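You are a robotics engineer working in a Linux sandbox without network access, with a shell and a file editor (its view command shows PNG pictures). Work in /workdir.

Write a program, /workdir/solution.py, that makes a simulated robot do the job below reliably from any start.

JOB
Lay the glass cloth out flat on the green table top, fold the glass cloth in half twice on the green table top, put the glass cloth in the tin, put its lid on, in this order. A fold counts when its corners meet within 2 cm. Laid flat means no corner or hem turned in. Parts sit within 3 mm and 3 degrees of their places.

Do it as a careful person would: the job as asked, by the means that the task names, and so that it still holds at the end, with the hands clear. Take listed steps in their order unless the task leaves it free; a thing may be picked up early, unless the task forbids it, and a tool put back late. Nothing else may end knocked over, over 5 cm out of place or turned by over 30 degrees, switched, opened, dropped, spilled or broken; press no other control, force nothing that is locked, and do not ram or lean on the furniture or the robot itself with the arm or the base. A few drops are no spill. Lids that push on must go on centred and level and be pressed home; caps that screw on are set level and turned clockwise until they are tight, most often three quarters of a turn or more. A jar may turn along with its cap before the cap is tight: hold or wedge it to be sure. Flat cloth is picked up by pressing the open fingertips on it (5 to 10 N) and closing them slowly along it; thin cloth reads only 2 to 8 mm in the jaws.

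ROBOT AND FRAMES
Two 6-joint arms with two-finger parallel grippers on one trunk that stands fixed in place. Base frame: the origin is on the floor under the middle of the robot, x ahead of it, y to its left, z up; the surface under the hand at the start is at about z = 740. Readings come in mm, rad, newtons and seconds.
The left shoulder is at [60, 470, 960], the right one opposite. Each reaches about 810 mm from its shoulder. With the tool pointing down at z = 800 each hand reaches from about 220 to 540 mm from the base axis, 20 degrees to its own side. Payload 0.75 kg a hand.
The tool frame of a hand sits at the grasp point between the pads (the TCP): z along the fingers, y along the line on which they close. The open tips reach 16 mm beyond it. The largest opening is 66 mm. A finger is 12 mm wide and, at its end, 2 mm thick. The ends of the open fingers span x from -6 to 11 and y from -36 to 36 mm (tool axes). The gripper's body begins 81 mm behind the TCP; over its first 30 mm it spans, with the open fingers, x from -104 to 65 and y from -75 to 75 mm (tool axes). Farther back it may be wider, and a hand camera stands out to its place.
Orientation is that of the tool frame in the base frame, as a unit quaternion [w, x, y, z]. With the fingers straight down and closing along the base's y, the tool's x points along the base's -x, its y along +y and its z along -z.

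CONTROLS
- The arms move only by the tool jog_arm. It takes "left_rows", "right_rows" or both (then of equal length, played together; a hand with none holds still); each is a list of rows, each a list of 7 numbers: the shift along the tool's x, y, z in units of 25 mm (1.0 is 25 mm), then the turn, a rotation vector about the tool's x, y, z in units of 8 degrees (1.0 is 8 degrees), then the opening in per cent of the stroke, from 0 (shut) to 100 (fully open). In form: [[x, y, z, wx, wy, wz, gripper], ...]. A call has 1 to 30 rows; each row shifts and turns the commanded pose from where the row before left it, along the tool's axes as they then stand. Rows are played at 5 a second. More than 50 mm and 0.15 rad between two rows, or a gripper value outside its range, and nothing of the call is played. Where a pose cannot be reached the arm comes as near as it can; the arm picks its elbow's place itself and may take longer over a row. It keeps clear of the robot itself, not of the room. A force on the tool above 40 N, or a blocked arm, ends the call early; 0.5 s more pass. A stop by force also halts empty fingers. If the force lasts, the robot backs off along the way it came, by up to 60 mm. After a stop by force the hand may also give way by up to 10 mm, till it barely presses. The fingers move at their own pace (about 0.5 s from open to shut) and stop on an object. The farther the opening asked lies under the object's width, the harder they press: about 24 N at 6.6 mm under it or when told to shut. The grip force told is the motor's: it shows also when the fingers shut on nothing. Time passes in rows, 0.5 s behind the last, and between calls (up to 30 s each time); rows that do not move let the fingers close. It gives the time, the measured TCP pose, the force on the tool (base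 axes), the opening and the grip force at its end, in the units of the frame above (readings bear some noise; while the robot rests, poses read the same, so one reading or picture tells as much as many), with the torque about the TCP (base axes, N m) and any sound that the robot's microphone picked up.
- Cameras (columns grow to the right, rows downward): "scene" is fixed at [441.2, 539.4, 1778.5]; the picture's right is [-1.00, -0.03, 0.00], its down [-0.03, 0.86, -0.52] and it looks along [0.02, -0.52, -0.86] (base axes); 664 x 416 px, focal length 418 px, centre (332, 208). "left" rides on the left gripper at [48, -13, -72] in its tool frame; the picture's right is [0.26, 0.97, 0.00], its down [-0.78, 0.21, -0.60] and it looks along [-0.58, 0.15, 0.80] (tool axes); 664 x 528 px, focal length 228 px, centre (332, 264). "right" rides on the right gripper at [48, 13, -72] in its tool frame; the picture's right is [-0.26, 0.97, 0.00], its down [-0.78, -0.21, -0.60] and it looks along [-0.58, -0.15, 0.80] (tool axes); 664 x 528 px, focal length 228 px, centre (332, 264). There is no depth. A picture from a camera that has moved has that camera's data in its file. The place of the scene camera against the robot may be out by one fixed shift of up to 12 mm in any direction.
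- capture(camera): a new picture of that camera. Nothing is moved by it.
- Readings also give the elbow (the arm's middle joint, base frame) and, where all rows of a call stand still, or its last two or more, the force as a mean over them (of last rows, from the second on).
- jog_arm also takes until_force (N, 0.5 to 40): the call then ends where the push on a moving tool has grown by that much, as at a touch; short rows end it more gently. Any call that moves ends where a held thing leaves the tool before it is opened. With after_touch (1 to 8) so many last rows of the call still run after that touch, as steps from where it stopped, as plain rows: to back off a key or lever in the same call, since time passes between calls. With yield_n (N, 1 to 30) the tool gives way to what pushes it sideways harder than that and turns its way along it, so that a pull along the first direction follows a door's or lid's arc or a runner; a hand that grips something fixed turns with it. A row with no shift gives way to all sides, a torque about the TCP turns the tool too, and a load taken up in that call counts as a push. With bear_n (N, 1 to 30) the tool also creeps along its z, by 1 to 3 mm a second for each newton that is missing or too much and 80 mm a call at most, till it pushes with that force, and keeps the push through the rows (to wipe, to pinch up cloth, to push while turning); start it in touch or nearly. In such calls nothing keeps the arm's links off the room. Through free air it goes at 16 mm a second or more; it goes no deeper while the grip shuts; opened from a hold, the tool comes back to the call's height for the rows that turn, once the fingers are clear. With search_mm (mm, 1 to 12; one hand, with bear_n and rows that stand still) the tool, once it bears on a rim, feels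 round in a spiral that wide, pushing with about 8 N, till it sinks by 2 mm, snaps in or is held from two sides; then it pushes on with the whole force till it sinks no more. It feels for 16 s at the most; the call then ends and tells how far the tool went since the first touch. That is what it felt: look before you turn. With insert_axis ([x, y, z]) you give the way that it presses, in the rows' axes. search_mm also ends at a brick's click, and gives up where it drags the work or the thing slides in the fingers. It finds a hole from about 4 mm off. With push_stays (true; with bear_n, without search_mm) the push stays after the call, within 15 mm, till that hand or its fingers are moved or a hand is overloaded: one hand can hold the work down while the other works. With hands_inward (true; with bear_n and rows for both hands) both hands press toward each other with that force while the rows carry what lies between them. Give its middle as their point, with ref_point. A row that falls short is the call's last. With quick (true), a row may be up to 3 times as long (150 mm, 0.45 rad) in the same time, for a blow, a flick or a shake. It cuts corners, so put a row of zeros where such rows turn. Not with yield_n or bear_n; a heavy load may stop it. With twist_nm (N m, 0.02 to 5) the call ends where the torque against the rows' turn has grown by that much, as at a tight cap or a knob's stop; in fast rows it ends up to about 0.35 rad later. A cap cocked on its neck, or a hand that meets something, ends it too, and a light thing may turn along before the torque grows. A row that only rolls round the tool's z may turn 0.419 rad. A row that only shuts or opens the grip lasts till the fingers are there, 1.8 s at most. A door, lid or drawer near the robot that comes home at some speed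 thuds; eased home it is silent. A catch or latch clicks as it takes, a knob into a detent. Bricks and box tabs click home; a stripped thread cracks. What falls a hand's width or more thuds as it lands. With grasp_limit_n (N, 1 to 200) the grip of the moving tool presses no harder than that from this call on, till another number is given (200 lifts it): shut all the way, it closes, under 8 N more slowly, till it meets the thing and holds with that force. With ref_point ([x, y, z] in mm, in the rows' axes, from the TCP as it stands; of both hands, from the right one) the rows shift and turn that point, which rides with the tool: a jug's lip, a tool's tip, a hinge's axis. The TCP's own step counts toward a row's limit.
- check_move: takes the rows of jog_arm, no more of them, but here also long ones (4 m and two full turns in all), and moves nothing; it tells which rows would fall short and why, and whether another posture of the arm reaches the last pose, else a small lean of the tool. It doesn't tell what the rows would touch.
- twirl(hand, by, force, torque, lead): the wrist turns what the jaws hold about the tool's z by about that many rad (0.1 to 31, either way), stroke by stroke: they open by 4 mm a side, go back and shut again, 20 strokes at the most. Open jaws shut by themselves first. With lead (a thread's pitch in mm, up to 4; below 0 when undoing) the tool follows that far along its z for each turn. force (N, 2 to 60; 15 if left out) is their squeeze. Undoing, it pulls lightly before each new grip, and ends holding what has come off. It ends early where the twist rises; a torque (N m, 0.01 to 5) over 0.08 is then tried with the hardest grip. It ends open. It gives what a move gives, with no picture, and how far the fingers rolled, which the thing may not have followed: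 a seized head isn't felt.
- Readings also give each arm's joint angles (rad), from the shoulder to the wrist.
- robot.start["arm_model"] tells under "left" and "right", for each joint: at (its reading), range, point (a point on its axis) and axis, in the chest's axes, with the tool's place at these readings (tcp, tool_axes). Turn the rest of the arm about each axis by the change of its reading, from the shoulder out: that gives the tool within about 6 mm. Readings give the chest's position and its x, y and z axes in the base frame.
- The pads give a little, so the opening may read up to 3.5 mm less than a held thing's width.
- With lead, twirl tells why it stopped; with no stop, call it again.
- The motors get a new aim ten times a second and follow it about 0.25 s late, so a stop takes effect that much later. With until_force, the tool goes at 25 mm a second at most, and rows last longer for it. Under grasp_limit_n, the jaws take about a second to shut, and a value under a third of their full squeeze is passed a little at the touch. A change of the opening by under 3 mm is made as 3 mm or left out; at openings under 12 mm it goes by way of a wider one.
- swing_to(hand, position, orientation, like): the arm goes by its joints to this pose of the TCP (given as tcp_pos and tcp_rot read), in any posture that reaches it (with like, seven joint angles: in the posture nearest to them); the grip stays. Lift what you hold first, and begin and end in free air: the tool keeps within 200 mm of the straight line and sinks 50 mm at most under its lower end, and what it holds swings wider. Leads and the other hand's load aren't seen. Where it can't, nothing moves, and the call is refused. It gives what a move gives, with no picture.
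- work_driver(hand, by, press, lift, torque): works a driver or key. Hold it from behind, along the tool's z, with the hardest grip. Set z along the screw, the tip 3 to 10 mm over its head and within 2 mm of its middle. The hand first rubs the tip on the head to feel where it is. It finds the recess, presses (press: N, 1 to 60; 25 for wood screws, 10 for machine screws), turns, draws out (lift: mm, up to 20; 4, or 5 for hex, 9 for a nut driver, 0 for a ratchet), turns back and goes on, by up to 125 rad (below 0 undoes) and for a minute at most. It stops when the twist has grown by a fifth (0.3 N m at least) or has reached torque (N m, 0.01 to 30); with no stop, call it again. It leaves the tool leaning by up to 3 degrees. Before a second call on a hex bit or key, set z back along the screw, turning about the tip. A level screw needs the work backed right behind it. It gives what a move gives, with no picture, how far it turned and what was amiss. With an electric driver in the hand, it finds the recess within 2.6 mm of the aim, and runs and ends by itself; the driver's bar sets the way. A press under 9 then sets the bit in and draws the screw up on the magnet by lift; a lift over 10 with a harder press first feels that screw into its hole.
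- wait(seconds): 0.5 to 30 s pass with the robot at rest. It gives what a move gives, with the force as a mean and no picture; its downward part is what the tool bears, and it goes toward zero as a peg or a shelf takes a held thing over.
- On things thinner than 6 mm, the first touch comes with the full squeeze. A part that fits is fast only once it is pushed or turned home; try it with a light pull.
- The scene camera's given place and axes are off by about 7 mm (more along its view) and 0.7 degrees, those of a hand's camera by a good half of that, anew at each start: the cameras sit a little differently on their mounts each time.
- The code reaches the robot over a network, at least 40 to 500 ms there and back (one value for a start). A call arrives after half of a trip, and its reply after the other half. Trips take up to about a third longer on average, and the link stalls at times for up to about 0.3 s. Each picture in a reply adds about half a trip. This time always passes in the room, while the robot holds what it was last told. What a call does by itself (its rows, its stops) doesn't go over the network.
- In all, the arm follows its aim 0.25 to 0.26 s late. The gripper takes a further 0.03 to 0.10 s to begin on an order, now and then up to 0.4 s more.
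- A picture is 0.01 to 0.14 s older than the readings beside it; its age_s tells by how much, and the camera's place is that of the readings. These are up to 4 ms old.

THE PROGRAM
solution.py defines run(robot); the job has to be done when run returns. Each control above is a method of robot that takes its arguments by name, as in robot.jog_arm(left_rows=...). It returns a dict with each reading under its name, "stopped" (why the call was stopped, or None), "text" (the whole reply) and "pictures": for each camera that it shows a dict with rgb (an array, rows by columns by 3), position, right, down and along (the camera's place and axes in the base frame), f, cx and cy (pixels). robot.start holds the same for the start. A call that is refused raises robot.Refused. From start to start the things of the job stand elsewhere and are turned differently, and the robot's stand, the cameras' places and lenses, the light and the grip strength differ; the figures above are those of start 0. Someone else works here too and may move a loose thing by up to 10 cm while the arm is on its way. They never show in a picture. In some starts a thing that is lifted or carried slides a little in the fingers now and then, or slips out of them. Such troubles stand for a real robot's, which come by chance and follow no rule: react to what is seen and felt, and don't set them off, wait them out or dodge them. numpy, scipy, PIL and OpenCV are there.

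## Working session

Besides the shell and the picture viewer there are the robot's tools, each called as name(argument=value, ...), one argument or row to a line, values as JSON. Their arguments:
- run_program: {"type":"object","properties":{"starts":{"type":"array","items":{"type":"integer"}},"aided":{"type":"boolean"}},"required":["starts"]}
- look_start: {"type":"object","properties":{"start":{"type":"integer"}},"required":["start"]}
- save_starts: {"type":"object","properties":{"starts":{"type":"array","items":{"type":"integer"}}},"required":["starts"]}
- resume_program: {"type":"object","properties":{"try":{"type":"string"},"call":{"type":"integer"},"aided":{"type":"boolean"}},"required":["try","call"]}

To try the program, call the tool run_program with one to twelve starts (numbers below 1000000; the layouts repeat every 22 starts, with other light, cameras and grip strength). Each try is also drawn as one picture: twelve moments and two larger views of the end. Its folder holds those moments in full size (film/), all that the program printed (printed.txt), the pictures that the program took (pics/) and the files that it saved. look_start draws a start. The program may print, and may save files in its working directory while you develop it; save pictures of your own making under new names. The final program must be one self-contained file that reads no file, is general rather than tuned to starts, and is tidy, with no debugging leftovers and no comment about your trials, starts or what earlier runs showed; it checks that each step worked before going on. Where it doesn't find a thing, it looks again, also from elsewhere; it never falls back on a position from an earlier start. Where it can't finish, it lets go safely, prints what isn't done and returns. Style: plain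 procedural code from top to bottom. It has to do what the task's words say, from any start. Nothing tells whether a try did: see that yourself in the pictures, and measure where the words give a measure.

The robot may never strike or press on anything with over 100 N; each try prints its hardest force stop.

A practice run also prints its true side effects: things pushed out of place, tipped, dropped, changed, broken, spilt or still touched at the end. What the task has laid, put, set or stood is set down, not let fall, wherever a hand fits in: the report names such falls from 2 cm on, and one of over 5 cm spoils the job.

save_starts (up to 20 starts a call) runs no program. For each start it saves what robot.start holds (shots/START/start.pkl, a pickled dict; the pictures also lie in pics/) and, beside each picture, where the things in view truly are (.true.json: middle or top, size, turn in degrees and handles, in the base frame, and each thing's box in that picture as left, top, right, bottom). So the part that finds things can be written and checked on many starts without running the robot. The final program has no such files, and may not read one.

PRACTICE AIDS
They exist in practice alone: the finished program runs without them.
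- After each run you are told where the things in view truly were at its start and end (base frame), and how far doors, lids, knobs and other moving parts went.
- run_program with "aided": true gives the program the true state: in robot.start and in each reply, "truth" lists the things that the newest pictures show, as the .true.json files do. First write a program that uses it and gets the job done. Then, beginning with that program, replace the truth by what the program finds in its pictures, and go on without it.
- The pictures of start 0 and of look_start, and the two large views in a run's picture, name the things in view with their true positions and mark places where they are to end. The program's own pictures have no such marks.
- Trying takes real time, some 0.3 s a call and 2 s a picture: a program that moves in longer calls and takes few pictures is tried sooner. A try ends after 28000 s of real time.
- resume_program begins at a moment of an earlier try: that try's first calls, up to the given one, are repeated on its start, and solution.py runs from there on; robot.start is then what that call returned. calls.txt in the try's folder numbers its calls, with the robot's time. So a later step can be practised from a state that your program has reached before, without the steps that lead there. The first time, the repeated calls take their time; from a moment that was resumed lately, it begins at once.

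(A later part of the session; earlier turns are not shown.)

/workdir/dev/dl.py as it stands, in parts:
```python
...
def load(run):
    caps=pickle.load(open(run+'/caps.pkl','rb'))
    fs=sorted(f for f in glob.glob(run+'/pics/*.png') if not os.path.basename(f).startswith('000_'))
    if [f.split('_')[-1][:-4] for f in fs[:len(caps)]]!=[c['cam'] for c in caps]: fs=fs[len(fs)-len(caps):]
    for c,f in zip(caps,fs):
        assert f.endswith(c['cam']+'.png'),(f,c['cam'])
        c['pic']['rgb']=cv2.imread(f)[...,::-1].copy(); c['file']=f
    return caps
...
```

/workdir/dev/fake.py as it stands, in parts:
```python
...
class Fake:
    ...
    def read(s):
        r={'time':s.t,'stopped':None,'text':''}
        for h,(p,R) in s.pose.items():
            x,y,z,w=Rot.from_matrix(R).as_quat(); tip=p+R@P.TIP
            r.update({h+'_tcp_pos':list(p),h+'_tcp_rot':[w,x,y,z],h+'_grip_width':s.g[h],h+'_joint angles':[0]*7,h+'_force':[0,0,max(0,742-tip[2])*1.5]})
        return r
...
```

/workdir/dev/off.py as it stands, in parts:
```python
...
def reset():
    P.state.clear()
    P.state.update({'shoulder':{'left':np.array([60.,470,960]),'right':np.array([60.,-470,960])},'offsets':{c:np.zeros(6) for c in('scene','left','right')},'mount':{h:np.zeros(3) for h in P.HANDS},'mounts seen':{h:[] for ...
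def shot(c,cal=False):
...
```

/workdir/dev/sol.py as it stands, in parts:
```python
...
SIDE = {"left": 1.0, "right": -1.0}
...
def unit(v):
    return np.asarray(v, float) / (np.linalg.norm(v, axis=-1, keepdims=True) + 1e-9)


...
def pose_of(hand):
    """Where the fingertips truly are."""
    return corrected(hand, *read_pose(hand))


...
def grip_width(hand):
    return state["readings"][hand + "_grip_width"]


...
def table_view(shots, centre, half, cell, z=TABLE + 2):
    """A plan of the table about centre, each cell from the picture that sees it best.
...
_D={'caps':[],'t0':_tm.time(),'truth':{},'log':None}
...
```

View /workdir/view/a.png

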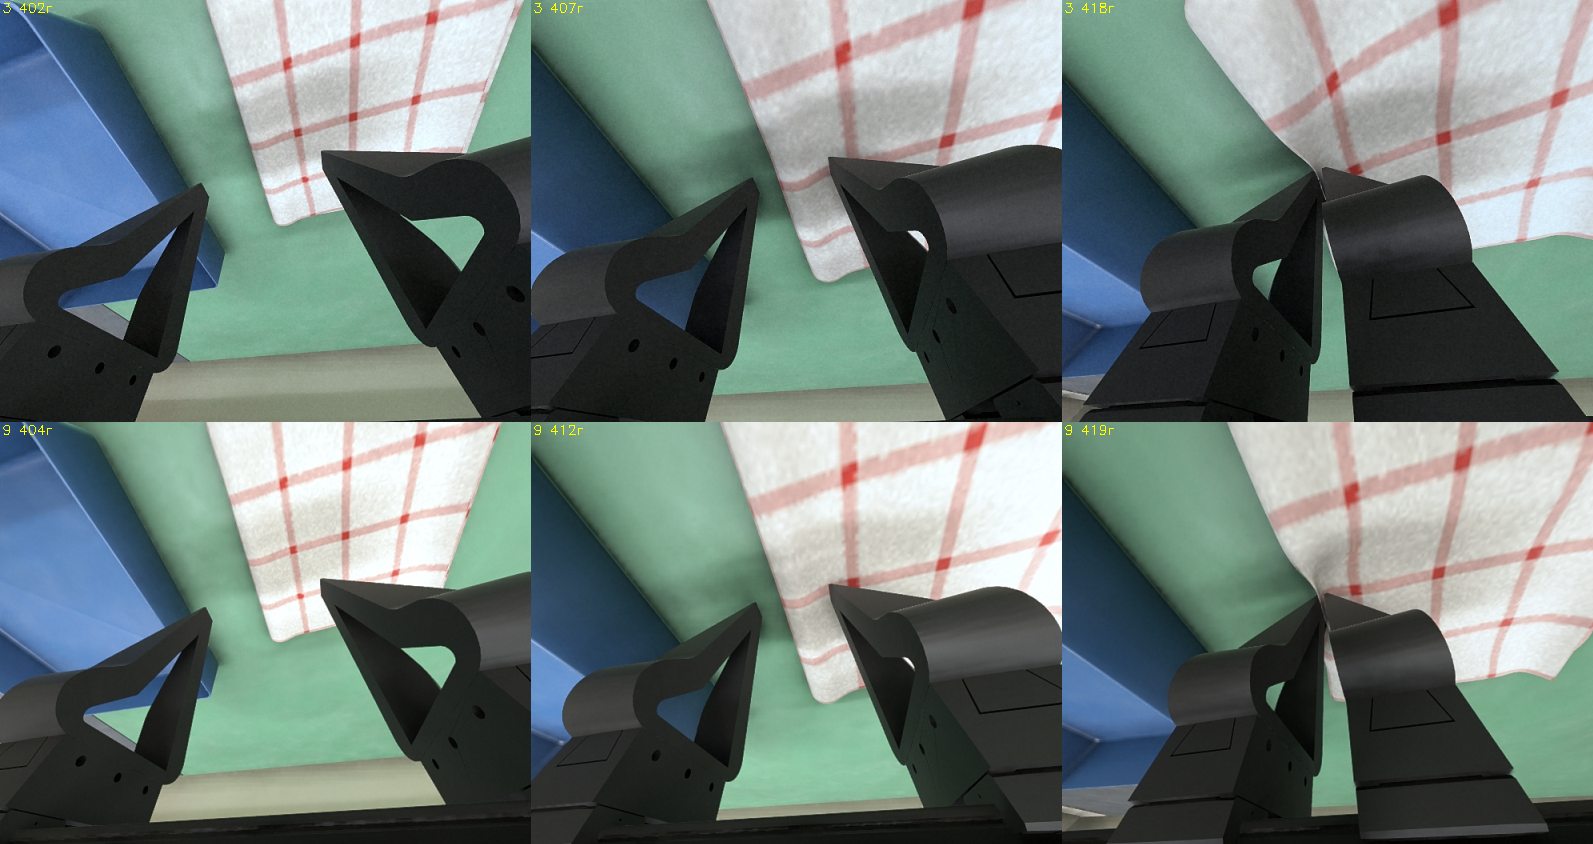

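```bash
cd /workdir; for s in 0 1 2 4 6 7 8 10 11 13; do echo "== $s"; grep -E "ROUND|lay |pull|TURN|SLIPPED|EMPTY|JUDGE|ENDS done| lifted " runs/048_start$s/log.txt | grep -v "ENDS lifted" | awk '{printf "%s | ", substr($0,1,46)} /ROUND/{ }' | sed -e 's/area //g' -e 's/  */ /g' -e 's/| \([0-9.]* ROUND\)/\n\1/g' | cut -c1-170; echo; done
```

```text
== 0
 28.7 ROUND 0 0 0.24 | 28.7 pull right [390.8 -133.6] [368.2 -5.6] | 44.8 lifted (2.30) 
55.1 ROUND 0 1 0.34 | 55.1 pull right [327.0 -110.6] [349.5 17.5] | 77.2 lifted (3.0) 
86.5 ROUND 0 2 0.34 | 114.4 lifted (2.30 2.30) | 121.7 lay 660.0 268.0 
142.1 ROUND 0 3 0.86 | 163.1 lifted (1.50 1.90) | 167.6 lay 175.5 610.0 
182.4 ROUND 0 4 0.96 | 199.6 lifted (2.30 2.30) | 206.7 lay 700.0 268.0 
221.9 ROUND 0 5 1.05 | 246.3 lifted (2.70 2.30) 
262.0 ROUND 1 5 0.53 | 262.0 JUDGE 1 True 2.00 
283.9 ROUND 1 5 0.53 | 283.9 JUDGE 1 True 2.24 | 308.8 lifted (9.9 4.6) | 310.5 TRUE lifted open 0.45 top 805.0 ((620 63 | 336.3 ENDS done l top (6 -6 15) (-122 -168 11) 
341.9 ROUND 2 5 0.28 | 341.9 JUDGE 2 True 209.0 | 367.7 lifted (0.00 1.90) | 367.7 EMPTY (left) | 385.4 lifted (2.30) | 390.3 lay 640.0 268.0 
410.7 ROUND 0 6 0.55 | 433.6 lifted (1.50 3.0) | 438.3 lay 660.0 268.0 
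455.7 ROUND 0 6 0.60 | 

== 1
 29.4 ROUND 0 0 0.23 | 29.4 pull right [394.1 -83.8] [371.5 -211.8] | 51.4 lifted (2.10) 
63.1 ROUND 0 1 0.36 | 85.9 lifted (2.30 1.70) | 96.7 lay 700.0 268.0 
112.0 ROUND 0 2 1.01 | 134.5 lifted (2.10 1.70) | 141.4 lay 176.2 610.0 
157.2 ROUND 0 3 1.04 | 185.2 lifted (2.30 2.30) 
201.7 ROUND 1 3 0.53 | 201.7 JUDGE 1 True 15.8 
224.8 ROUND 1 3 0.53 | 224.8 JUDGE 1 True 15.6 | 252.4 lifted (2.90 5.7) | 254.6 TRUE lifted open 0.43 top 817.0 ((628 80 | 262.6 SLIPPED left=([349.8 60.9 855.2] 2.90) r
276.7 ROUND 1 3 0.27 | 276.7 JUDGE 1 False 16.3 | 300.5 lifted (3.8 2.70) | 302.6 TRUE lifted open 0.19 top 807.0 ((437 75 | 310.4 SLIPPED left=([344.8 71.2 852.3] 3.6) r
323.2 ROUND 1 3 0.18 | 323.2 JUDGE 1 False 11.7 
344.3 ROUND 1 3 0.18 | 344.3 JUDGE 1 False 11.4 | 362.6 lifted (0.00 1.70) | 362.6 EMPTY (left) | 382.0 lifted (2.10) | 388.4 lay 660.0 268.0 
409.8 ROUND 0 4 0.33 | 431.8 lifted (2.10 1.70) | 440.8 lay 700.0 268.0 
456.0 ROUND 0 5 0.72 | 

== 2
 32.8 ROUND 0 0 0.30 | 32.8 pull right [365.1 -30.6] [342.6 -158.6] | 58.0 lifted (2.20) 
68.4 ROUND 0 1 0.45 | 96.6 lifted (9.7 2.10) | 109.1 lay 700.0 268.0 
126.3 ROUND 0 2 0.94 | 147.9 lifted (1.80 2.20) | 156.6 lay 174.1 610.0 
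173.4 ROUND 0 3 1.04 | 202.7 lifted (1.50 2.70) | 210.7 lay 700.0 268.0 
227.5 ROUND 0 4 1.04 | 252.5 lifted (2.70 2.20) | 261.8 lay 174.1 610.0 
278.5 ROUND 0 5 1.05 | 305.0 lifted (1.70 1.50) | 312.7 lay 700.0 268.0 
334.1 ROUND 0 6 1.06 | 371.4 lifted (2.80 2.80) 
389.1 ROUND 1 6 0.53 | 389.1 JUDGE 1 True 37.1 | 418.1 lifted (1.80 1.70) | 424.7 lay 700.0 268.0 
443.8 ROUND 0 6 1.05 | 

== 4
 40.0 ROUND 0 0 0.29 | 40.0 pull left [387.3 8.3] [364.7 136.3] | 65.8 lifted (2.40) 
80.3 ROUND 0 1 0.45 | 111.2 lifted (2.40 2.10) | 117.7 lay 700.0 268.0 
137.6 ROUND 0 2 0.67 | 163.9 lifted (2.40 1.80) | 169.8 lay 173.6 610.0 
188.5 ROUND 0 3 0.87 | 218.8 lifted (1.80 2.10) | 226.4 lay 700.0 268.0 
244.5 ROUND 0 4 1.01 | 274.7 lifted (2.80 2.10) | 283.5 lay 173.6 610.0 
302.1 ROUND 0 5 1.06 | 331.7 lifted (2.40 2.40) 
351.0 ROUND 1 5 0.54 | 351.0 JUDGE 1 True 1.00 
378.5 ROUND 1 5 0.54 | 378.5 JUDGE 1 True 1.00 | 412.7 lifted (7.7 4.2) | 416.0 TRUE lifted open 0.43 top 810.0 ((620 92 | 455.2 ENDS done l top (8 -10 16) (-114 -208 10 
462.8 ROUND 2 5 0.28 | 

== 6
 45.1 ROUND 0 0 0.21 | 45.1 pull right [371.4 -93.0] [348.8 -221.0] | 69.8 lifted (2.50) 
81.2 ROUND 0 1 0.41 | 106.2 lifted (4.0 2.50) | 116.0 lay 700.0 268.0 
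132.1 ROUND 0 2 1.00 | 149.2 lifted (2.50 2.50) | 155.7 lay 172.1 610.0 
171.3 ROUND 0 3 1.05 | 193.9 lifted (1.90 2.50) | 202.7 lay 700.0 268.0 
218.1 ROUND 0 4 1.04 | 234.5 lifted (2.50 2.50) 
255.7 ROUND 1 4 0.53 | 255.7 JUDGE 1 True 9.4 
276.3 ROUND 1 4 0.52 | 276.3 JUDGE 1 True 9.4 | 301.8 lifted (2.80 4.3) | 303.6 TRUE lifted open 0.43 top 802.0 ((617 93 | 331.4 ENDS done l top (-15 0 6) (8 -13 10) low 
337.5 ROUND 2 4 0.26 | 337.5 JUDGE 2 True 26.4 | 361.9 lifted (5.9 2.20) | 365.9 lay 680.0 268.0 
387.9 ROUND 0 5 0.45 | 411.0 lifted (1.90 7.4) | 416.0 lay 700.0 268.0 
431.4 ROUND 0 6 0.51 | 

== 7
 17.8 ROUND 0 0 0.26 | 17.8 pull left [428.5 105.6] [406.0 233.6] | 41.1 lifted (0.00) | 41.1 EMPTY (left) | 58.2 lifted (2.00) 
68.6 ROUND 0 1 0.48 | 93.0 lifted (2.30 0.30) | 93.0 EMPTY (right) | 108.6 lifted (2.30) | 122.5 lay 700.0 268.0 
146.6 ROUND 0 2 0.96 | 177.2 lifted (2.30 1.70) | 188.1 lay 174.9 610.0 
206.2 ROUND 0 3 1.05 | 227.0 lifted (2.30 2.30) 
246.9 ROUND 1 3 0.53 | 246.9 JUDGE 1 True 2.00 
270.0 ROUND 1 3 0.52 | 270.0 JUDGE 1 True 2.24 | 295.0 lifted (4.3 9.6) | 297.9 TRUE lifted open 0.44 top 798.0 ((328 -7 | 332.4 ENDS done r top (0 -4 12) (-140 -169 29) 
339.5 ROUND 2 3 0.27 | 339.5 JUDGE 2 True 219.5 | 365.8 lifted (3.6 2.00) | 370.8 lay 660.0 268.0 
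395.1 ROUND 0 4 0.48 | 421.6 lifted (2.60 2.00) | 427.2 lay 680.0 268.0 
444.9 ROUND 0 5 0.63 | 

== 8
 27.2 ROUND 0 0 0.21 | 27.2 pull left [409.3 84.6] [344.3 197.2] | 49.9 lifted (2.50) 
60.4 ROUND 0 1 0.29 | 82.5 lifted (1.40 1.60) | 96.4 lay 700.0 268.0 
111.7 ROUND 0 2 1.03 | 134.3 lifted (1.60 2.20) | 140.9 lay 169.2 610.0 
156.2 ROUND 0 3 1.05 | 175.9 lifted (2.20 2.40) 
192.5 ROUND 1 3 0.53 | 192.5 JUDGE 1 True 9.2 
214.4 ROUND 1 3 0.53 | 214.4 JUDGE 1 True 8.5 | 239.3 lifted (4.2 10.3) | 240.9 TRUE lifted open 0.42 top 808.0 ((341 -7 | 266.1 ENDS done r top (-140 -180 9) (0 1 10) l 
271.9 ROUND 2 3 0.28 | 271.9 JUDGE 2 True 229.4 | 299.0 lifted (2.80 2.40) | 306.4 SLIPPED left=([438.3 145.3 1140.0] 2.80) 
324.6 ROUND 0 4 0.30 | 324.6 pull right [340.1 34.6] [362.7 -93.5] | 348.9 lifted (2.30) 
358.5 ROUND 0 5 0.35 | 358.5 pull left [270.6 -24.3] [335.6 88.3] | 383.5 lifted (4.3) 
391.8 ROUND 0 6 0.39 | 409.1 lifted (3.9 2.40) | 415.7 lay 680.0 268.0 
433.1 ROUND 0 6 0.57 | 

== 10
 30.6 ROUND 0 0 0.25 | 30.6 pull right [397.2 -85.3] [374.6 -213.3] | 60.7 lifted (3.0) 
72.8 ROUND 0 1 0.44 | 95.4 lifted (1.90 2.20) | 107.5 lay 700.0 268.0 
123.2 ROUND 0 2 1.02 | 148.2 lifted (2.60 2.20) | 155.3 lay 169.2 610.0 
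170.6 ROUND 0 3 1.04 | 201.3 lifted (2.20 2.20) 
219.0 ROUND 1 3 0.52 | 219.0 JUDGE 1 True 5.0 
243.8 ROUND 1 3 0.53 | 243.8 JUDGE 1 True 5.0 | 272.1 lifted (2.20 5.5) | 274.1 TRUE lifted open 0.43 top 817.0 ((618 10 | 304.3 ENDS done l top (-44 -22 10) (-58 -24 17 
310.5 ROUND 2 3 0.24 | 310.5 JUDGE 2 False 64.8 | 339.8 lifted (0.00 1.90) | 339.8 EMPTY (left) | 358.7 lifted (3.3) | 362.7 lay 680.0 268.0 
383.2 ROUND 0 4 0.54 | 406.4 lifted (1.50 2.20) | 416.9 lay 700.0 268.0 
432.6 ROUND 0 5 0.87 | 

== 11
 47.8 ROUND 0 0 0.21 | 47.8 pull left [350.4 -11.3] [327.8 116.8] | 71.4 lifted (0.00) | 71.4 EMPTY (left) | 88.8 lifted (2.20) 
102.4 ROUND 0 1 0.25 | 127.1 lifted (1.90 1.50) | 145.2 lay 700.0 268.0 
162.3 ROUND 0 2 1.04 | 189.4 lifted (2.20 2.20) 
208.7 ROUND 1 2 0.53 | 208.7 JUDGE 1 True 4.0 
234.6 ROUND 1 2 0.53 | 234.6 JUDGE 1 True 5.0 | 266.4 lifted (1.50 2.60) | 269.2 TRUE lifted open 0.46 top 819.0 ((623 83 | 304.8 ENDS done l top (-172 -214 2) (33 -20 1)
312.1 ROUND 2 2 0.32 | 312.1 JUDGE 2 False 281.6 | 345.7 lifted (5.5 1.90) | 351.9 lay 680.0 268.0 
374.7 ROUND 0 3 0.49 | 401.8 lifted (1.90 2.20) | 407.5 lay 700.0 268.0 
425.2 ROUND 0 4 0.64 | 425.2 pull left [561.0 109.1] [461.4 192.6] | 452.6 lifted (1.90) 
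462.9 ROUND 0 5 0.62 | 

== 13
 27.0 ROUND 0 0 0.23 | 27.0 pull left [323.6 -32.3] [346.2 95.7] | 45.0 lifted (2.60) 
55.4 ROUND 0 1 0.28 | 77.5 lifted (1.90 1.40) | 90.1 lay 700.0 268.0 
105.5 ROUND 0 2 1.03 | 128.0 lifted (2.20 1.80) | 136.8 lay 700.0 268.0 
152.6 ROUND 0 3 1.06 | 173.4 lifted (0.00 2.40) | 173.4 EMPTY (left) | 185.7 lifted (0.00) | 185.7 EMPTY (left) | 202.9 lifted (4.2) 
219.8 ROUND 1 3 0.53 | 219.8 JUDGE 1 True 10.8 
240.3 ROUND 1 3 0.51 | 240.3 JUDGE 1 True 10.2 | 264.5 lifted (2.60 6.2) | 266.3 TRUE lifted open 0.41 top 808.0 ((635 69 | 293.9 ENDS done l top (-14 8 13) (8 5 5) low (
299.7 ROUND 2 3 0.27 | 299.7 JUDGE 2 True 22.2 | 332.6 lifted (2.90 5.9) | 336.6 lay 660.0 268.0 
356.3 ROUND 0 4 0.51 | 377.2 lifted (2.10 2.20) | 382.1 lay 680.0 268.0 
397.8 ROUND 0 5 0.48 | 423.5 lifted (0.00 1.80) | 423.5 EMPTY (left) | 436.5 lifted (2.10) | 441.5 lay 680.0 268.0 
457.4 ROUND 0 6 0.60 | 
```

```bash
cd /workdir; python3 - <<'E'
import glob,cv2,numpy as np
rows=[]
for s in (0,6,7,10,11,13):
    fs=sorted(glob.glob('runs/048_start%d/d*_survey.png'%s))[-3:]+sorted(glob.glob('runs/048_start%d/d*_round.png'%s))[-1:]
    ims=[]
    for f in fs:
        im=cv2.imread(f); cv2.putText(im,f.split('/')[1][4:]+' '+f.split('/')[2][:4],(4,14),0,.45,(0,0,255),1); ims.append(im[30:330])
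    rows.append(np.hstack(ims))
cv2.imwrite('view/a.png',np.vstack(rows))
E
```

```text
(no output)
```

View /workdir/view/a.png

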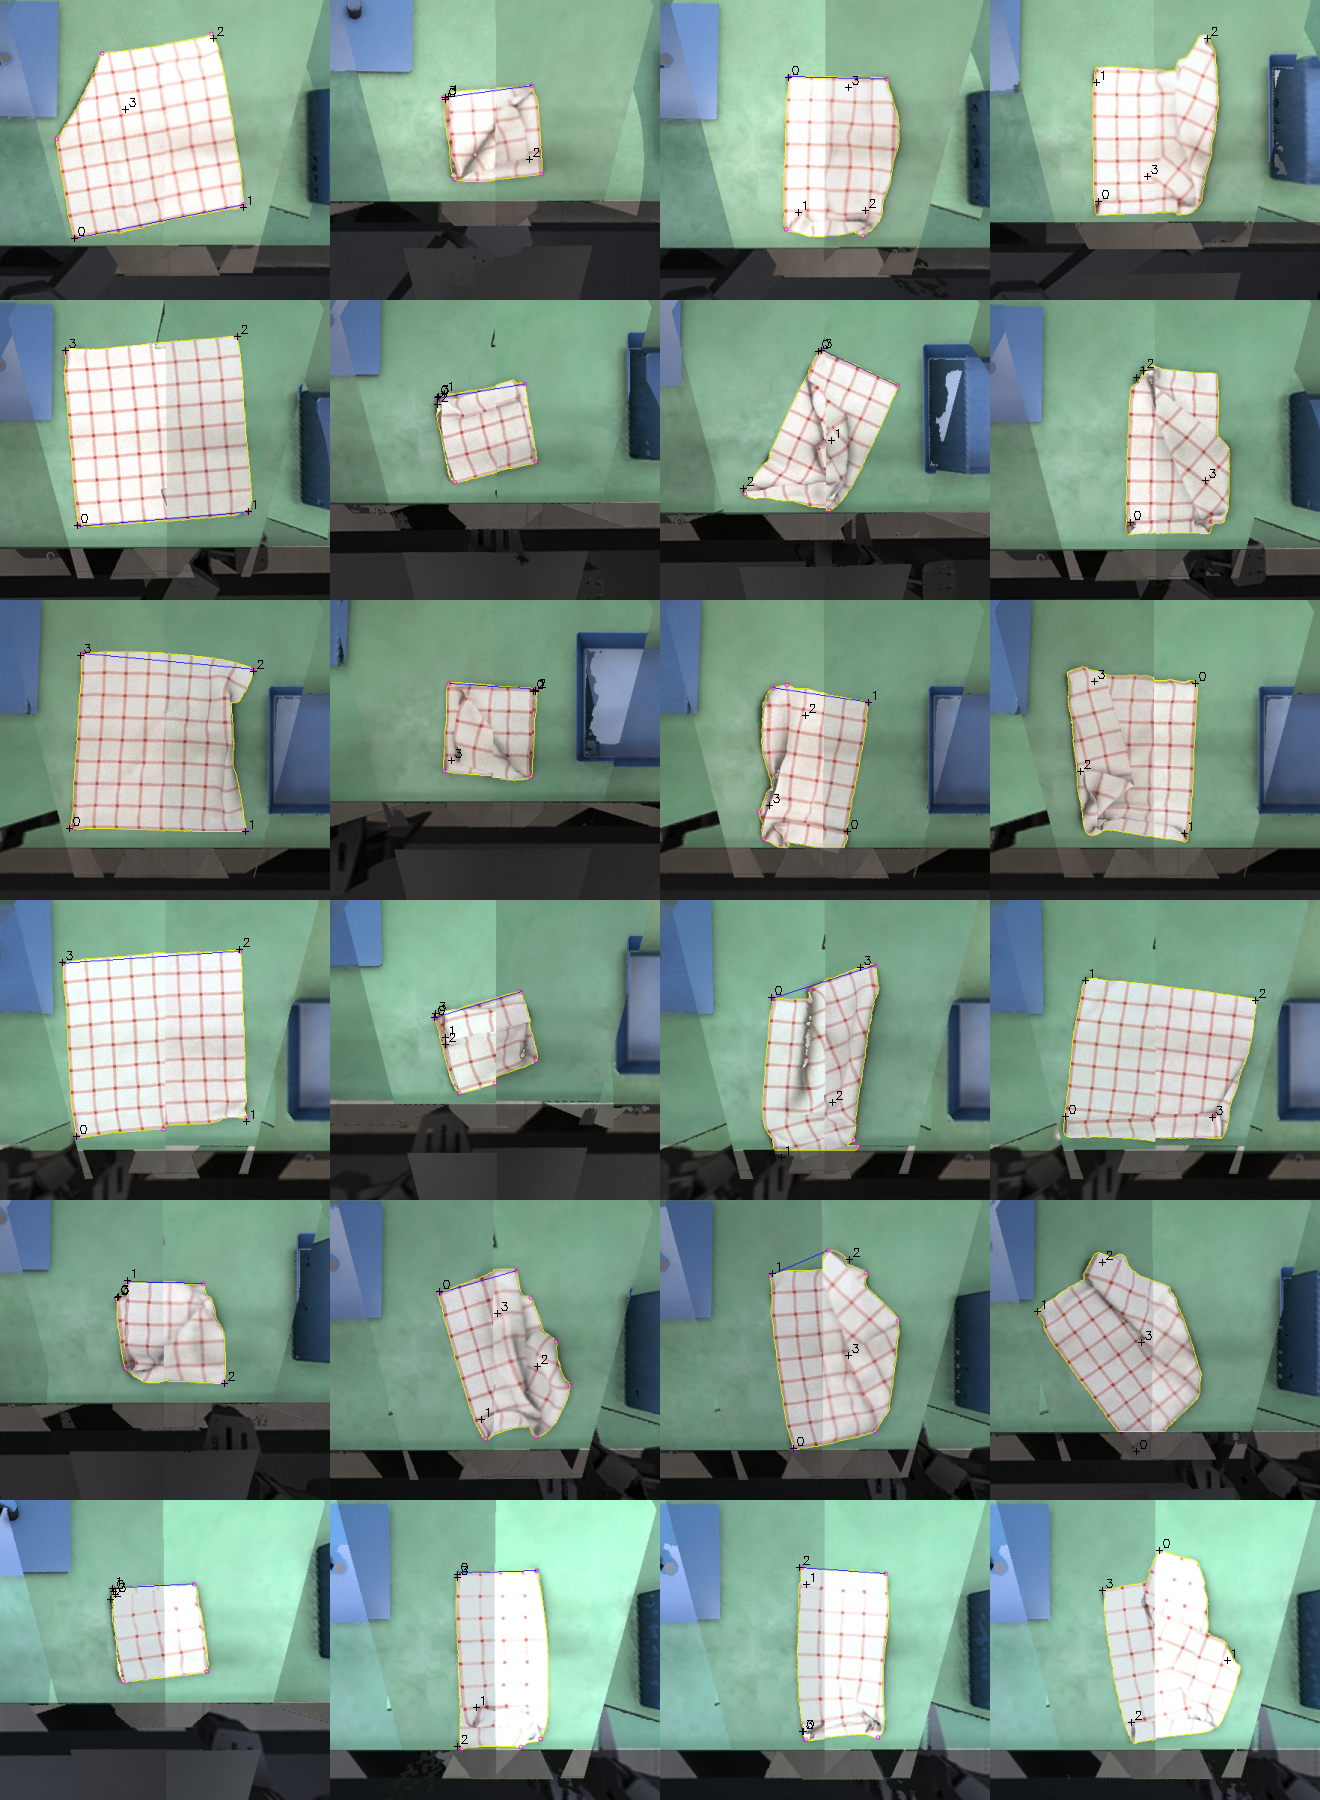

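```bash
cd /workdir; cat dev/off.py dev/dl.py dev/cz.py; awk '$1>296 && $1<312' runs/048_start0/log.txt | cut -c1-170
```

```text
# offline helpers
import os,sys,glob,pickle
os.environ['DLOG']='/tmp/dlog.txt'; os.environ['DPRE']='/tmp/dd/d'
os.system('rm -rf /tmp/dd /tmp/dlog.txt; mkdir -p /tmp/dd')
sys.path.insert(0,'/workdir/dev')
import numpy as np, cv2, dl
import sol as P
np.set_printoptions(suppress=True,linewidth=200,precision=1)
def reset():
    P.state.clear()
    P.state.update({'shoulder':{'left':np.array([60.,470,960]),'right':np.array([60.,-470,960])},'offsets':{c:np.zeros(6) for c in('scene','left','right')},'mount':{h:np.zeros(3) for h in P.HANDS},'mounts seen':{h:[] for h in P.HANDS},'table colour':{},'sightings':[],'adrift':set()})
def shot(c,cal=False):
    P.state['readings']=c['read']
    s=P.prepare(c['cam'],c['pic'])
    if cal:
        P.state['offsets']=c['cal']['offsets']; P.state['mount']=dict(c['cal']['mount'])
        for k in('tin','top'):
            if c['cal'].get(k) is not None: P.state[k]=c['cal'][k]
    for t in c['truth'] or []:
        if 'centre' in t: P._D['truth'][t['name']]=t
    return s
def sheet(out,cols=6,sc=1.,pat='/tmp/dd/d*.png'):
    ims=[cv2.imread(f) for f in sorted(glob.glob(pat))]
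    dl.grid([cv2.resize(i,None,fx=sc,fy=sc,interpolation=cv2.INTER_AREA)[...,::-1] for i in ims],cols,out)
import pickle,glob,cv2,numpy as np,json,os
from scipy.spatial.transform import Rotation as Rot
def load(run):
    caps=pickle.load(open(run+'/caps.pkl','rb'))
    fs=sorted(f for f in glob.glob(run+'/pics/*.png') if not os.path.basename(f).startswith('000_'))
    if [f.split('_')[-1][:-4] for f in fs[:len(caps)]]!=[c['cam'] for c in caps]: fs=fs[len(fs)-len(caps):]
    for c,f in zip(caps,fs):
        assert f.endswith(c['cam']+'.png'),(f,c['cam'])
        c['pic']['rgb']=cv2.imread(f)[...,::-1].copy(); c['file']=f
    return caps
def camR(p): return np.array([p['right'],p['down'],p['along']]).T
def proj(p,X):
    q=(np.atleast_2d(X)-p['position'])@camR(p); return q[:,:2]/q[:,2:]*p['f']+[p['cx'],p['cy']]
def thing(c,name):
    for t in c['truth']:
        if t['name']==name and 'centre' in t: return t
def grid(ims,cols,out):
    H=max(i.shape[0] for i in ims);W=max(i.shape[1] for i in ims)
    M=np.zeros(((len(ims)+cols-1)//cols*H,cols*W,3),np.uint8)
    for k,im in enumerate(ims): M[k//cols*H:k//cols*H+im.shape[0],k%cols*W:k%cols*W+im.shape[1]]=im
    cv2.imwrite('/workdir/view/'+out+'.png',M[...,::-1])
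def rough_cloth(rgb):
    f=cv2.GaussianBlur(rgb.astype(np.float32),(0,0),0.8)+4
    L=np.log(f); g=L[...,1]-(L[...,0]+L[...,2])/2; b=L[...,2]-L[...,0]
    gm=np.median(g[g>0.18]); v=np.median(f[...,1][g>0.18])
    return ((g<gm*.5)&(b<0.3)&(f.max(2)>0.5*v)).astype(np.uint8)
# cz.py out cols run:start:time+cam ... crop about the fingertips, enlarged
import sys; sys.path.insert(0,'/workdir/dev')
import dl,cv2,numpy as np
ims=[]
for a in sys.argv[3:]:
    run,s,*ts=a.split(':'); caps=dl.load('/workdir/runs/%s_start%s'%(run,s))
    for t in ts:
        h={'l':'left','r':'right','s':'scene'}[t[-1]]
        c=[c for c in caps if c['cam']==h and c['read']['time']>=float(t[:-1])-.06][0]; im=c['pic']['rgb']
        im=cv2.resize(im[140:280,230:440],None,fx=2.3,fy=2.3,interpolation=cv2.INTER_CUBIC)
        im=(255*(im/255.)**.7).astype(np.uint8)
        cv2.putText(im,'%s %.0f%s'%(s,c['read']['time'],h[0]),(2,12),0,.45,(255,255,0),1); ims.append(im)
dl.grid(ims,int(sys.argv[2]),sys.argv[1])
296.6   . l [293.2 39.0 743.0] lag [5.4 -5.9 9.1] hd 83 tl -1 ro -3 F [1.80 -2.20 3.9] g 44.1 w1028
296.6   . r [299.0 -111.3 744.9] lag [7.5 7.2 8.8] hd 93 tl 29 ro -2 F [-1.40 -0.70 9.4] g 43.3 w1028
296.6 pressed left=([2.00 0.44 3.0] 1.37) right=([4.2 2.20 4.9] 6.6)
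298.0   . l [293.2 39.0 743.0] lag [6.7 -8.4 13.7] hd 83 tl -1 ro -3 F [2.60 -2.40 10.7] g 44.1 w1036
298.0   . r [299.0 -111.4 744.8] lag [7.5 7.1 8.7] hd 93 tl 29 ro -2 F [0.00 -0.40 9.7] g 43.3 w1036
298.0 pressed left=([2.03 0.45 3.0] 9.1) right=([4.2 2.09 4.8] 7.4)
300.3   . l [302.9 35.2 743.1] lag [-3.1 -9.9 14.7] hd 83 tl -2 ro -3 F [-5.2 4.1 10.6] g 23.6 w1057
300.3   . r [312.5 -109.1 744.8] lag [1.02 8.1 9.7] hd 95 tl 29 ro -2 F [-5.3 -3.2 12.6] g 23.9 w1057
301.3   . l [305.4 35.6 743.5] lag [-0.60 -9.5 15.1] hd 83 tl -2 ro -3 F [-2.70 2.10 10.9] g 14.8 w1067
301.3   . r [315.4 -109.9 745.1] lag [3.9 7.3 10.0] hd 94 tl 29 ro -2 F [-1.40 -1.10 11.9] g 13.7 w1067
307.1   . l [307.3 34.7 743.8] lag [1.30 -10.4 15.4] hd 83 tl -2 ro -3 F [-3.4 1.40 12.3] g 9.9 w1108
307.1   . r [316.5 -109.5 744.9] lag [5.0 7.7 9.8] hd 94 tl 29 ro -2 F [-3.8 -1.50 12.7] g 6.8 w1108
307.1 closed left=([16.2 -3.8 3.8] 9.9) right=([21.7 4.0 4.9] 6.8)
308.8   . l [306.9 37.1 751.9] lag [-3.9 0.81 -2.06] hd 83 tl 0 ro -2 F [-2.30 3.0 -0.40] g 9.9 w1119
308.8   . r [312.8 -115.5 745.9] lag [-1.92 -3.3 -8.1] hd 94 tl 27 ro 0 F [-0.10 -0.50 -2.30] g 4.6 w1119
308.8 lifted (9.9 4.6)
308.8 TRUE taken open 0.48 top 766.0 ((620 63 746) (299 45 766) (303 34 757) (621 63 742))
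308.8 ENDS taken l top (-8 8 14) (-4 -3 5) low (313 26 -6) (314 26 -10) hp 15 lp 4 max 323 xy 323 tip (0 0 0) ref (307 37 752) g (9.9 4.6)
310.5   . l [340.4 40.6 790.8] lag [-5.3 1.27 -9.2] hd 83 tl 0 ro 1 F [-0.60 -0.10 -2.60] g 9.9 w1132
310.5   . r [345.2 -115.3 791.1] lag [-4.7 -1.88 -8.9] hd 94 tl 29 ro 0 F [-0.20 0.40 -3.5] g 4.6 w1132
310.5 TRUE lifted open 0.45 top 805.0 ((620 63 746) (333 49 805) (279 18 744) (621 63 742))
310.5 ENDS lifted l top (-7 8 14) (-61 -23 -47) low (280 22 -45) (281 22 -49) hp 87 lp 4 max 345 xy 345 tip (0 0 0) ref (340 41 791) g (9.9 4.6)
310.5 bare? left 0.47 0.53
```

```bash
cd /workdir; cat > dev/dep.py <<'E'
import sys,re,glob
sys.path.insert(0,'/workdir/dev')
from off import *
P._D['truth']={}
rows=[]
for d in sorted(sum((glob.glob('/workdir/runs/%s_start*'%r) for r in sys.argv[1:]),[])):
    L=open(d+'/log.txt').read().split('\n'); caps=None
    for i,l in enumerate(L):
        if ' closed ' not in l or 'left=' not in l or 'right=' not in l: continue
        # strip pinches: last ROUND has folds 1 and a JUDGE/folded
        r=[x for x in L[:i] if ' ROUND ' in x]
        if not r or r[-1].split()[2]!='1': continue
        pr=[x for x in L[:i] if ' pressed ' in x][-1]; t=float(pr.split()[0])
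        lif=[x for x in L[i:] if ' lifted (' in x][0]
        w=[float(v) for v in re.findall(r'[\d.]+',lif.split('lifted')[1])]
        bare=[x.split('bare?')[1] for x in L[i:i+25] if 'bare?' in x]
        caps=caps or dl.load(d); reset()
        for c in caps:
            if c['cam']!='scene' and c['read']['time']<t and c['read']['time']>t-15: shot(c,True)
        out=[]
        for k,h in enumerate(P.HANDS):
            cs=[c for c in caps if c['cam']==h and abs(c['read']['time']-t)<.3]
            if not cs: continue
            s=shot(cs[0],True); tip,ax=P.pose_of(h); g=P.grip_width(h)
            y=ax[:,1]*np.sign(ax[0,1]); inner=tip+g/2*y
            v=P.table_view([s],tip[:2],60,0.5)
            if v['outline'] is None: continue
            o=v['outline'][v['seen']]-inner[:2]; u=P.unit(y[:2]); n=np.array([-u[1],u[0]])*-P.SIDE[h]
            sel=(o@n>8)&(o@n<35)&(o@u<-10)
            out.append('%s d=%5.1f g=%2.0f roll=%4.1f z=%3.1f w=%4.1f'%(h[0],-np.median((o@u)[sel]) if sel.any() else -1,g,np.degrees(np.arcsin(y[2])),tip[2]-740,w[k]))
        print(d.split('/')[-1].ljust(12),'%4.0f'%t,' | '.join(out),*bare)
E
python3 dev/dep.py 043 044 046 047 048
```

```text
043_start0    213 l d= 38.8 g=38 roll= 6.5 z=5.9 w= 2.7 | r d= 33.8 g=38 roll= 6.6 z=5.7 w= 0.0
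043_start1    211 l d= 25.1 g=32 roll=-0.7 z=2.6 w= 2.1 | r d= 23.5 g=32 roll=-0.7 z=2.1 w= 7.4
043_start1    362 l d= 35.9 g=39 roll= 5.5 z=3.9 w= 2.5 | r d= 32.3 g=39 roll= 5.5 z=3.0 w= 4.0
043_start10   204 l d= 43.8 g=38 roll= 6.5 z=6.8 w= 2.2 | r d= 31.7 g=38 roll= 6.8 z=-1.0 w= 2.2
043_start13   297 l d= 40.1 g=38 roll= 7.4 z=9.5 w= 1.3 | r d= 33.7 g=38 roll= 7.0 z=5.7 w= 1.8
043_start16   402 l d= 23.4 g=32 roll=-0.6 z=2.0 w= 2.2 | r d= 24.4 g=32 roll=-1.3 z=2.8 w= 0.0
043_start2    334 l d= 35.7 g=38 roll= 6.7 z=2.6 w= 3.6 | r d= 35.5 g=38 roll= 6.7 z=6.9 w= 2.8
043_start3    228 l d= 41.0 g=38 roll= 6.3 z=5.8 w= 2.3 | r d= 31.0 g=39 roll= 6.8 z=4.7 w= 1.7
043_start5    203 l d= 36.5 g=32 roll=-0.4 z=5.7 w= 2.3 | r d= -1.0 g=32 roll= 0.7 z=2.9 w= 2.3
043_start5    396 l d= 41.0 g=38 roll= 6.7 z=7.0 w= 2.3 | r d= 33.5 g=38 roll= 5.9 z=3.6 w= 2.1
043_start6    155 l d= 40.5 g=38 roll= 6.9 z=3.7 w= 1.9 | r d= 34.5 g=38 roll= 6.5 z=5.7 w= 2.5
043_start6    338 l d= 43.6 g=38 roll= 6.1 z=4.1 w= 2.8 | r d= 33.1 g=38 roll= 5.4 z=5.1 w= 5.3
043_start7    222 l d= 45.3 g=38 roll= 6.2 z=7.9 w= 3.3 | r d= 31.4 g=38 roll= 6.4 z=4.9 w= 2.3
043_start7    518 l d= 45.3 g=38 roll= 6.4 z=7.5 w= 4.0 | r d= 33.6 g=39 roll= 5.9 z=4.4 w= 2.0
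043_start9    228 l d= 38.8 g=38 roll= 6.0 z=6.6 w= 4.6 | r d= 30.7 g=38 roll= 6.5 z=6.0 w= 2.2
044_start0    302 l d= 33.3 g=44 roll= 2.8 z=2.9 w= 2.7 | r d= 36.7 g=44 roll= 1.2 z=5.1 w= 8.7  left 0.00 1.00
044_start1    243 l d= 37.7 g=44 roll= 5.0 z=2.9 w= 4.0 | r d= 36.2 g=44 roll= 1.3 z=2.6 w= 4.4  left 0.00 1.00
044_start10   321 l d= 39.1 g=44 roll= 3.0 z=0.9 w= 2.6 | r d= 32.5 g=44 roll= 1.5 z=-3.7 w= 5.5  left 0.06 0.94
044_start10   374 l d= 51.6 g=43 roll= 5.1 z=2.8 w= 4.4 | r d= 35.7 g=44 roll= 1.3 z=-3.1 w= 9.2  left 0.00 1.00
044_start13   294 l d= 31.9 g=44 roll= 5.3 z=5.3 w= 2.7 | r d= 38.1 g=44 roll= 1.2 z=4.9 w=11.5  left 0.00 1.00
044_start2    415 l d= 47.7 g=58 roll= 2.6 z=-0.1 w= 3.4 | r d= 54.0 g=57 roll= 1.7 z=5.6 w= 3.5  left 0.00 1.00
044_start2    463 l d= -1.0 g=32 roll= 0.1 z=6.0 w= 4.2 | r d= 23.4 g=32 roll= 1.0 z=6.1 w= 2.4
044_start3    204 l d= 48.7 g=32 roll= 1.0 z=4.4 w= 1.7 | r d= 24.4 g=32 roll=-0.8 z=0.0 w= 2.3
044_start3    341 l d= 30.6 g=44 roll= 2.7 z=1.7 w= 2.0 | r d= 37.0 g=44 roll= 1.2 z=2.8 w= 4.3  left 0.09 0.91
044_start3    383 l d= -1.0 g=32 roll= 0.5 z=7.4 w= 2.3 | r d= 24.0 g=32 roll= 0.7 z=2.3 w= 0.0
044_start4    293 l d= 40.3 g=44 roll= 2.8 z=4.1 w= 2.8 | r d= 34.3 g=44 roll= 1.7 z=2.3 w= 5.9  left 0.00 1.00
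044_start6    276 l d= 52.8 g=58 roll= 2.5 z=-0.8 w= 2.5 | r d= 51.6 g=57 roll= 1.1 z=4.4 w= 3.4  left 0.00 1.00
044_start6    317 l d= -1.0 g=32 roll= 0.4 z=2.6 w= 0.0 | r d= 11.8 g=32 roll= 0.9 z=4.8 w= 2.2
044_start7    288 l d= 50.5 g=58 roll= 2.3 z=3.8 w= 3.0 | r d= 51.6 g=58 roll= 1.5 z=3.7 w= 3.0  left 0.00 1.00
044_start9    238 l d= 36.5 g=43 roll= 2.3 z=2.8 w= 9.8 | r d= 39.3 g=44 roll= 0.3 z=6.2 w= 6.0  left 0.02 0.98
044_start9    292 l d= -1.0 g=32 roll= 0.6 z=7.2 w= 3.6 | r d= 30.7 g=32 roll= 0.1 z=4.4 w= 1.7
044_start9    418 l d= 45.8 g=57 roll= 1.7 z=2.7 w= 2.6 | r d= 50.4 g=58 roll= 0.4 z=5.9 w= 6.2  left 0.00 1.00
048_start0    298 l d= 34.4 g=44 roll= 2.9 z=3.0 w= 9.9 | r d= 36.1 g=43 roll= 1.6 z=4.8 w= 4.6  left 0.47 0.53
048_start1    241 l d= 37.9 g=44 roll= 3.1 z=3.7 w= 2.9 | r d= 37.4 g=44 roll= 1.3 z=2.6 w= 5.7  left 0.00 1.00
048_start1    292 l d= 32.7 g=44 roll= 3.2 z=4.1 w= 3.8 | r d= 38.7 g=44 roll= 1.5 z=3.3 w= 2.7  left 0.00 1.00
048_start1    356 l d= 32.7 g=32 roll= 0.6 z=6.0 w= 0.0 | r d= 20.0 g=32 roll= 0.0 z=8.4 w= 1.7
048_start10   261 l d= 31.0 g=44 roll= 3.3 z=0.7 w= 2.2 | r d= 34.7 g=44 roll= 1.3 z=-3.5 w= 5.5  left 0.00 1.00
048_start11   254 l d= 37.2 g=44 roll= 3.0 z=1.4 w= 1.5 | r d= 37.0 g=44 roll= 0.9 z=5.8 w= 2.6  left 0.16 0.84
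048_start13   254 l d= 31.3 g=44 roll= 2.9 z=4.2 w= 2.6 | r d= 39.7 g=44 roll= 1.5 z=4.7 w= 6.2  left 0.00 1.00
048_start2    405 l d= 25.9 g=32 roll= 1.1 z=1.6 w= 1.8 | r d= -1.0 g=32 roll=-1.0 z=4.0 w= 1.7
048_start3    229 l d= 26.1 g=32 roll= 0.2 z=3.1 w= 2.6 | r d= -1.0 g=32 roll=-0.2 z=4.4 w= 1.7
048_start3    332 l d= 31.8 g=44 roll= 2.0 z=1.8 w= 2.9 | r d= 38.0 g=44 roll= 0.2 z=8.1 w= 4.3  left 0.00 1.00
048_start4    399 l d= 40.5 g=44 roll= 2.6 z=4.4 w= 7.7 | r d= 36.2 g=44 roll= 1.6 z=2.2 w= 4.2  left 0.00 1.00
048_start6    290 l d= 38.8 g=44 roll= 1.9 z=0.1 w= 2.8 | r d= 35.5 g=44 roll= 1.3 z=4.6 w= 4.3  left 0.00 1.00
048_start7    286 l d= 36.4 g=44 roll= 0.3 z=5.7 w= 4.3 | r d= 36.0 g=45 roll= 2.4 z=2.4 w= 9.6  right 0.00 1.00
048_start8    229 l d= 38.0 g=44 roll= 1.1 z=3.6 w= 4.2 | r d= 36.0 g=44 roll= 3.1 z=2.0 w=10.3  right 0.00 1.00
048_start9    311 l d= 36.3 g=44 roll= 2.1 z=3.2 w= 3.1 | r d= 35.2 g=44 roll= 0.7 z=5.8 w= 6.2  left 0.08 0.92
```

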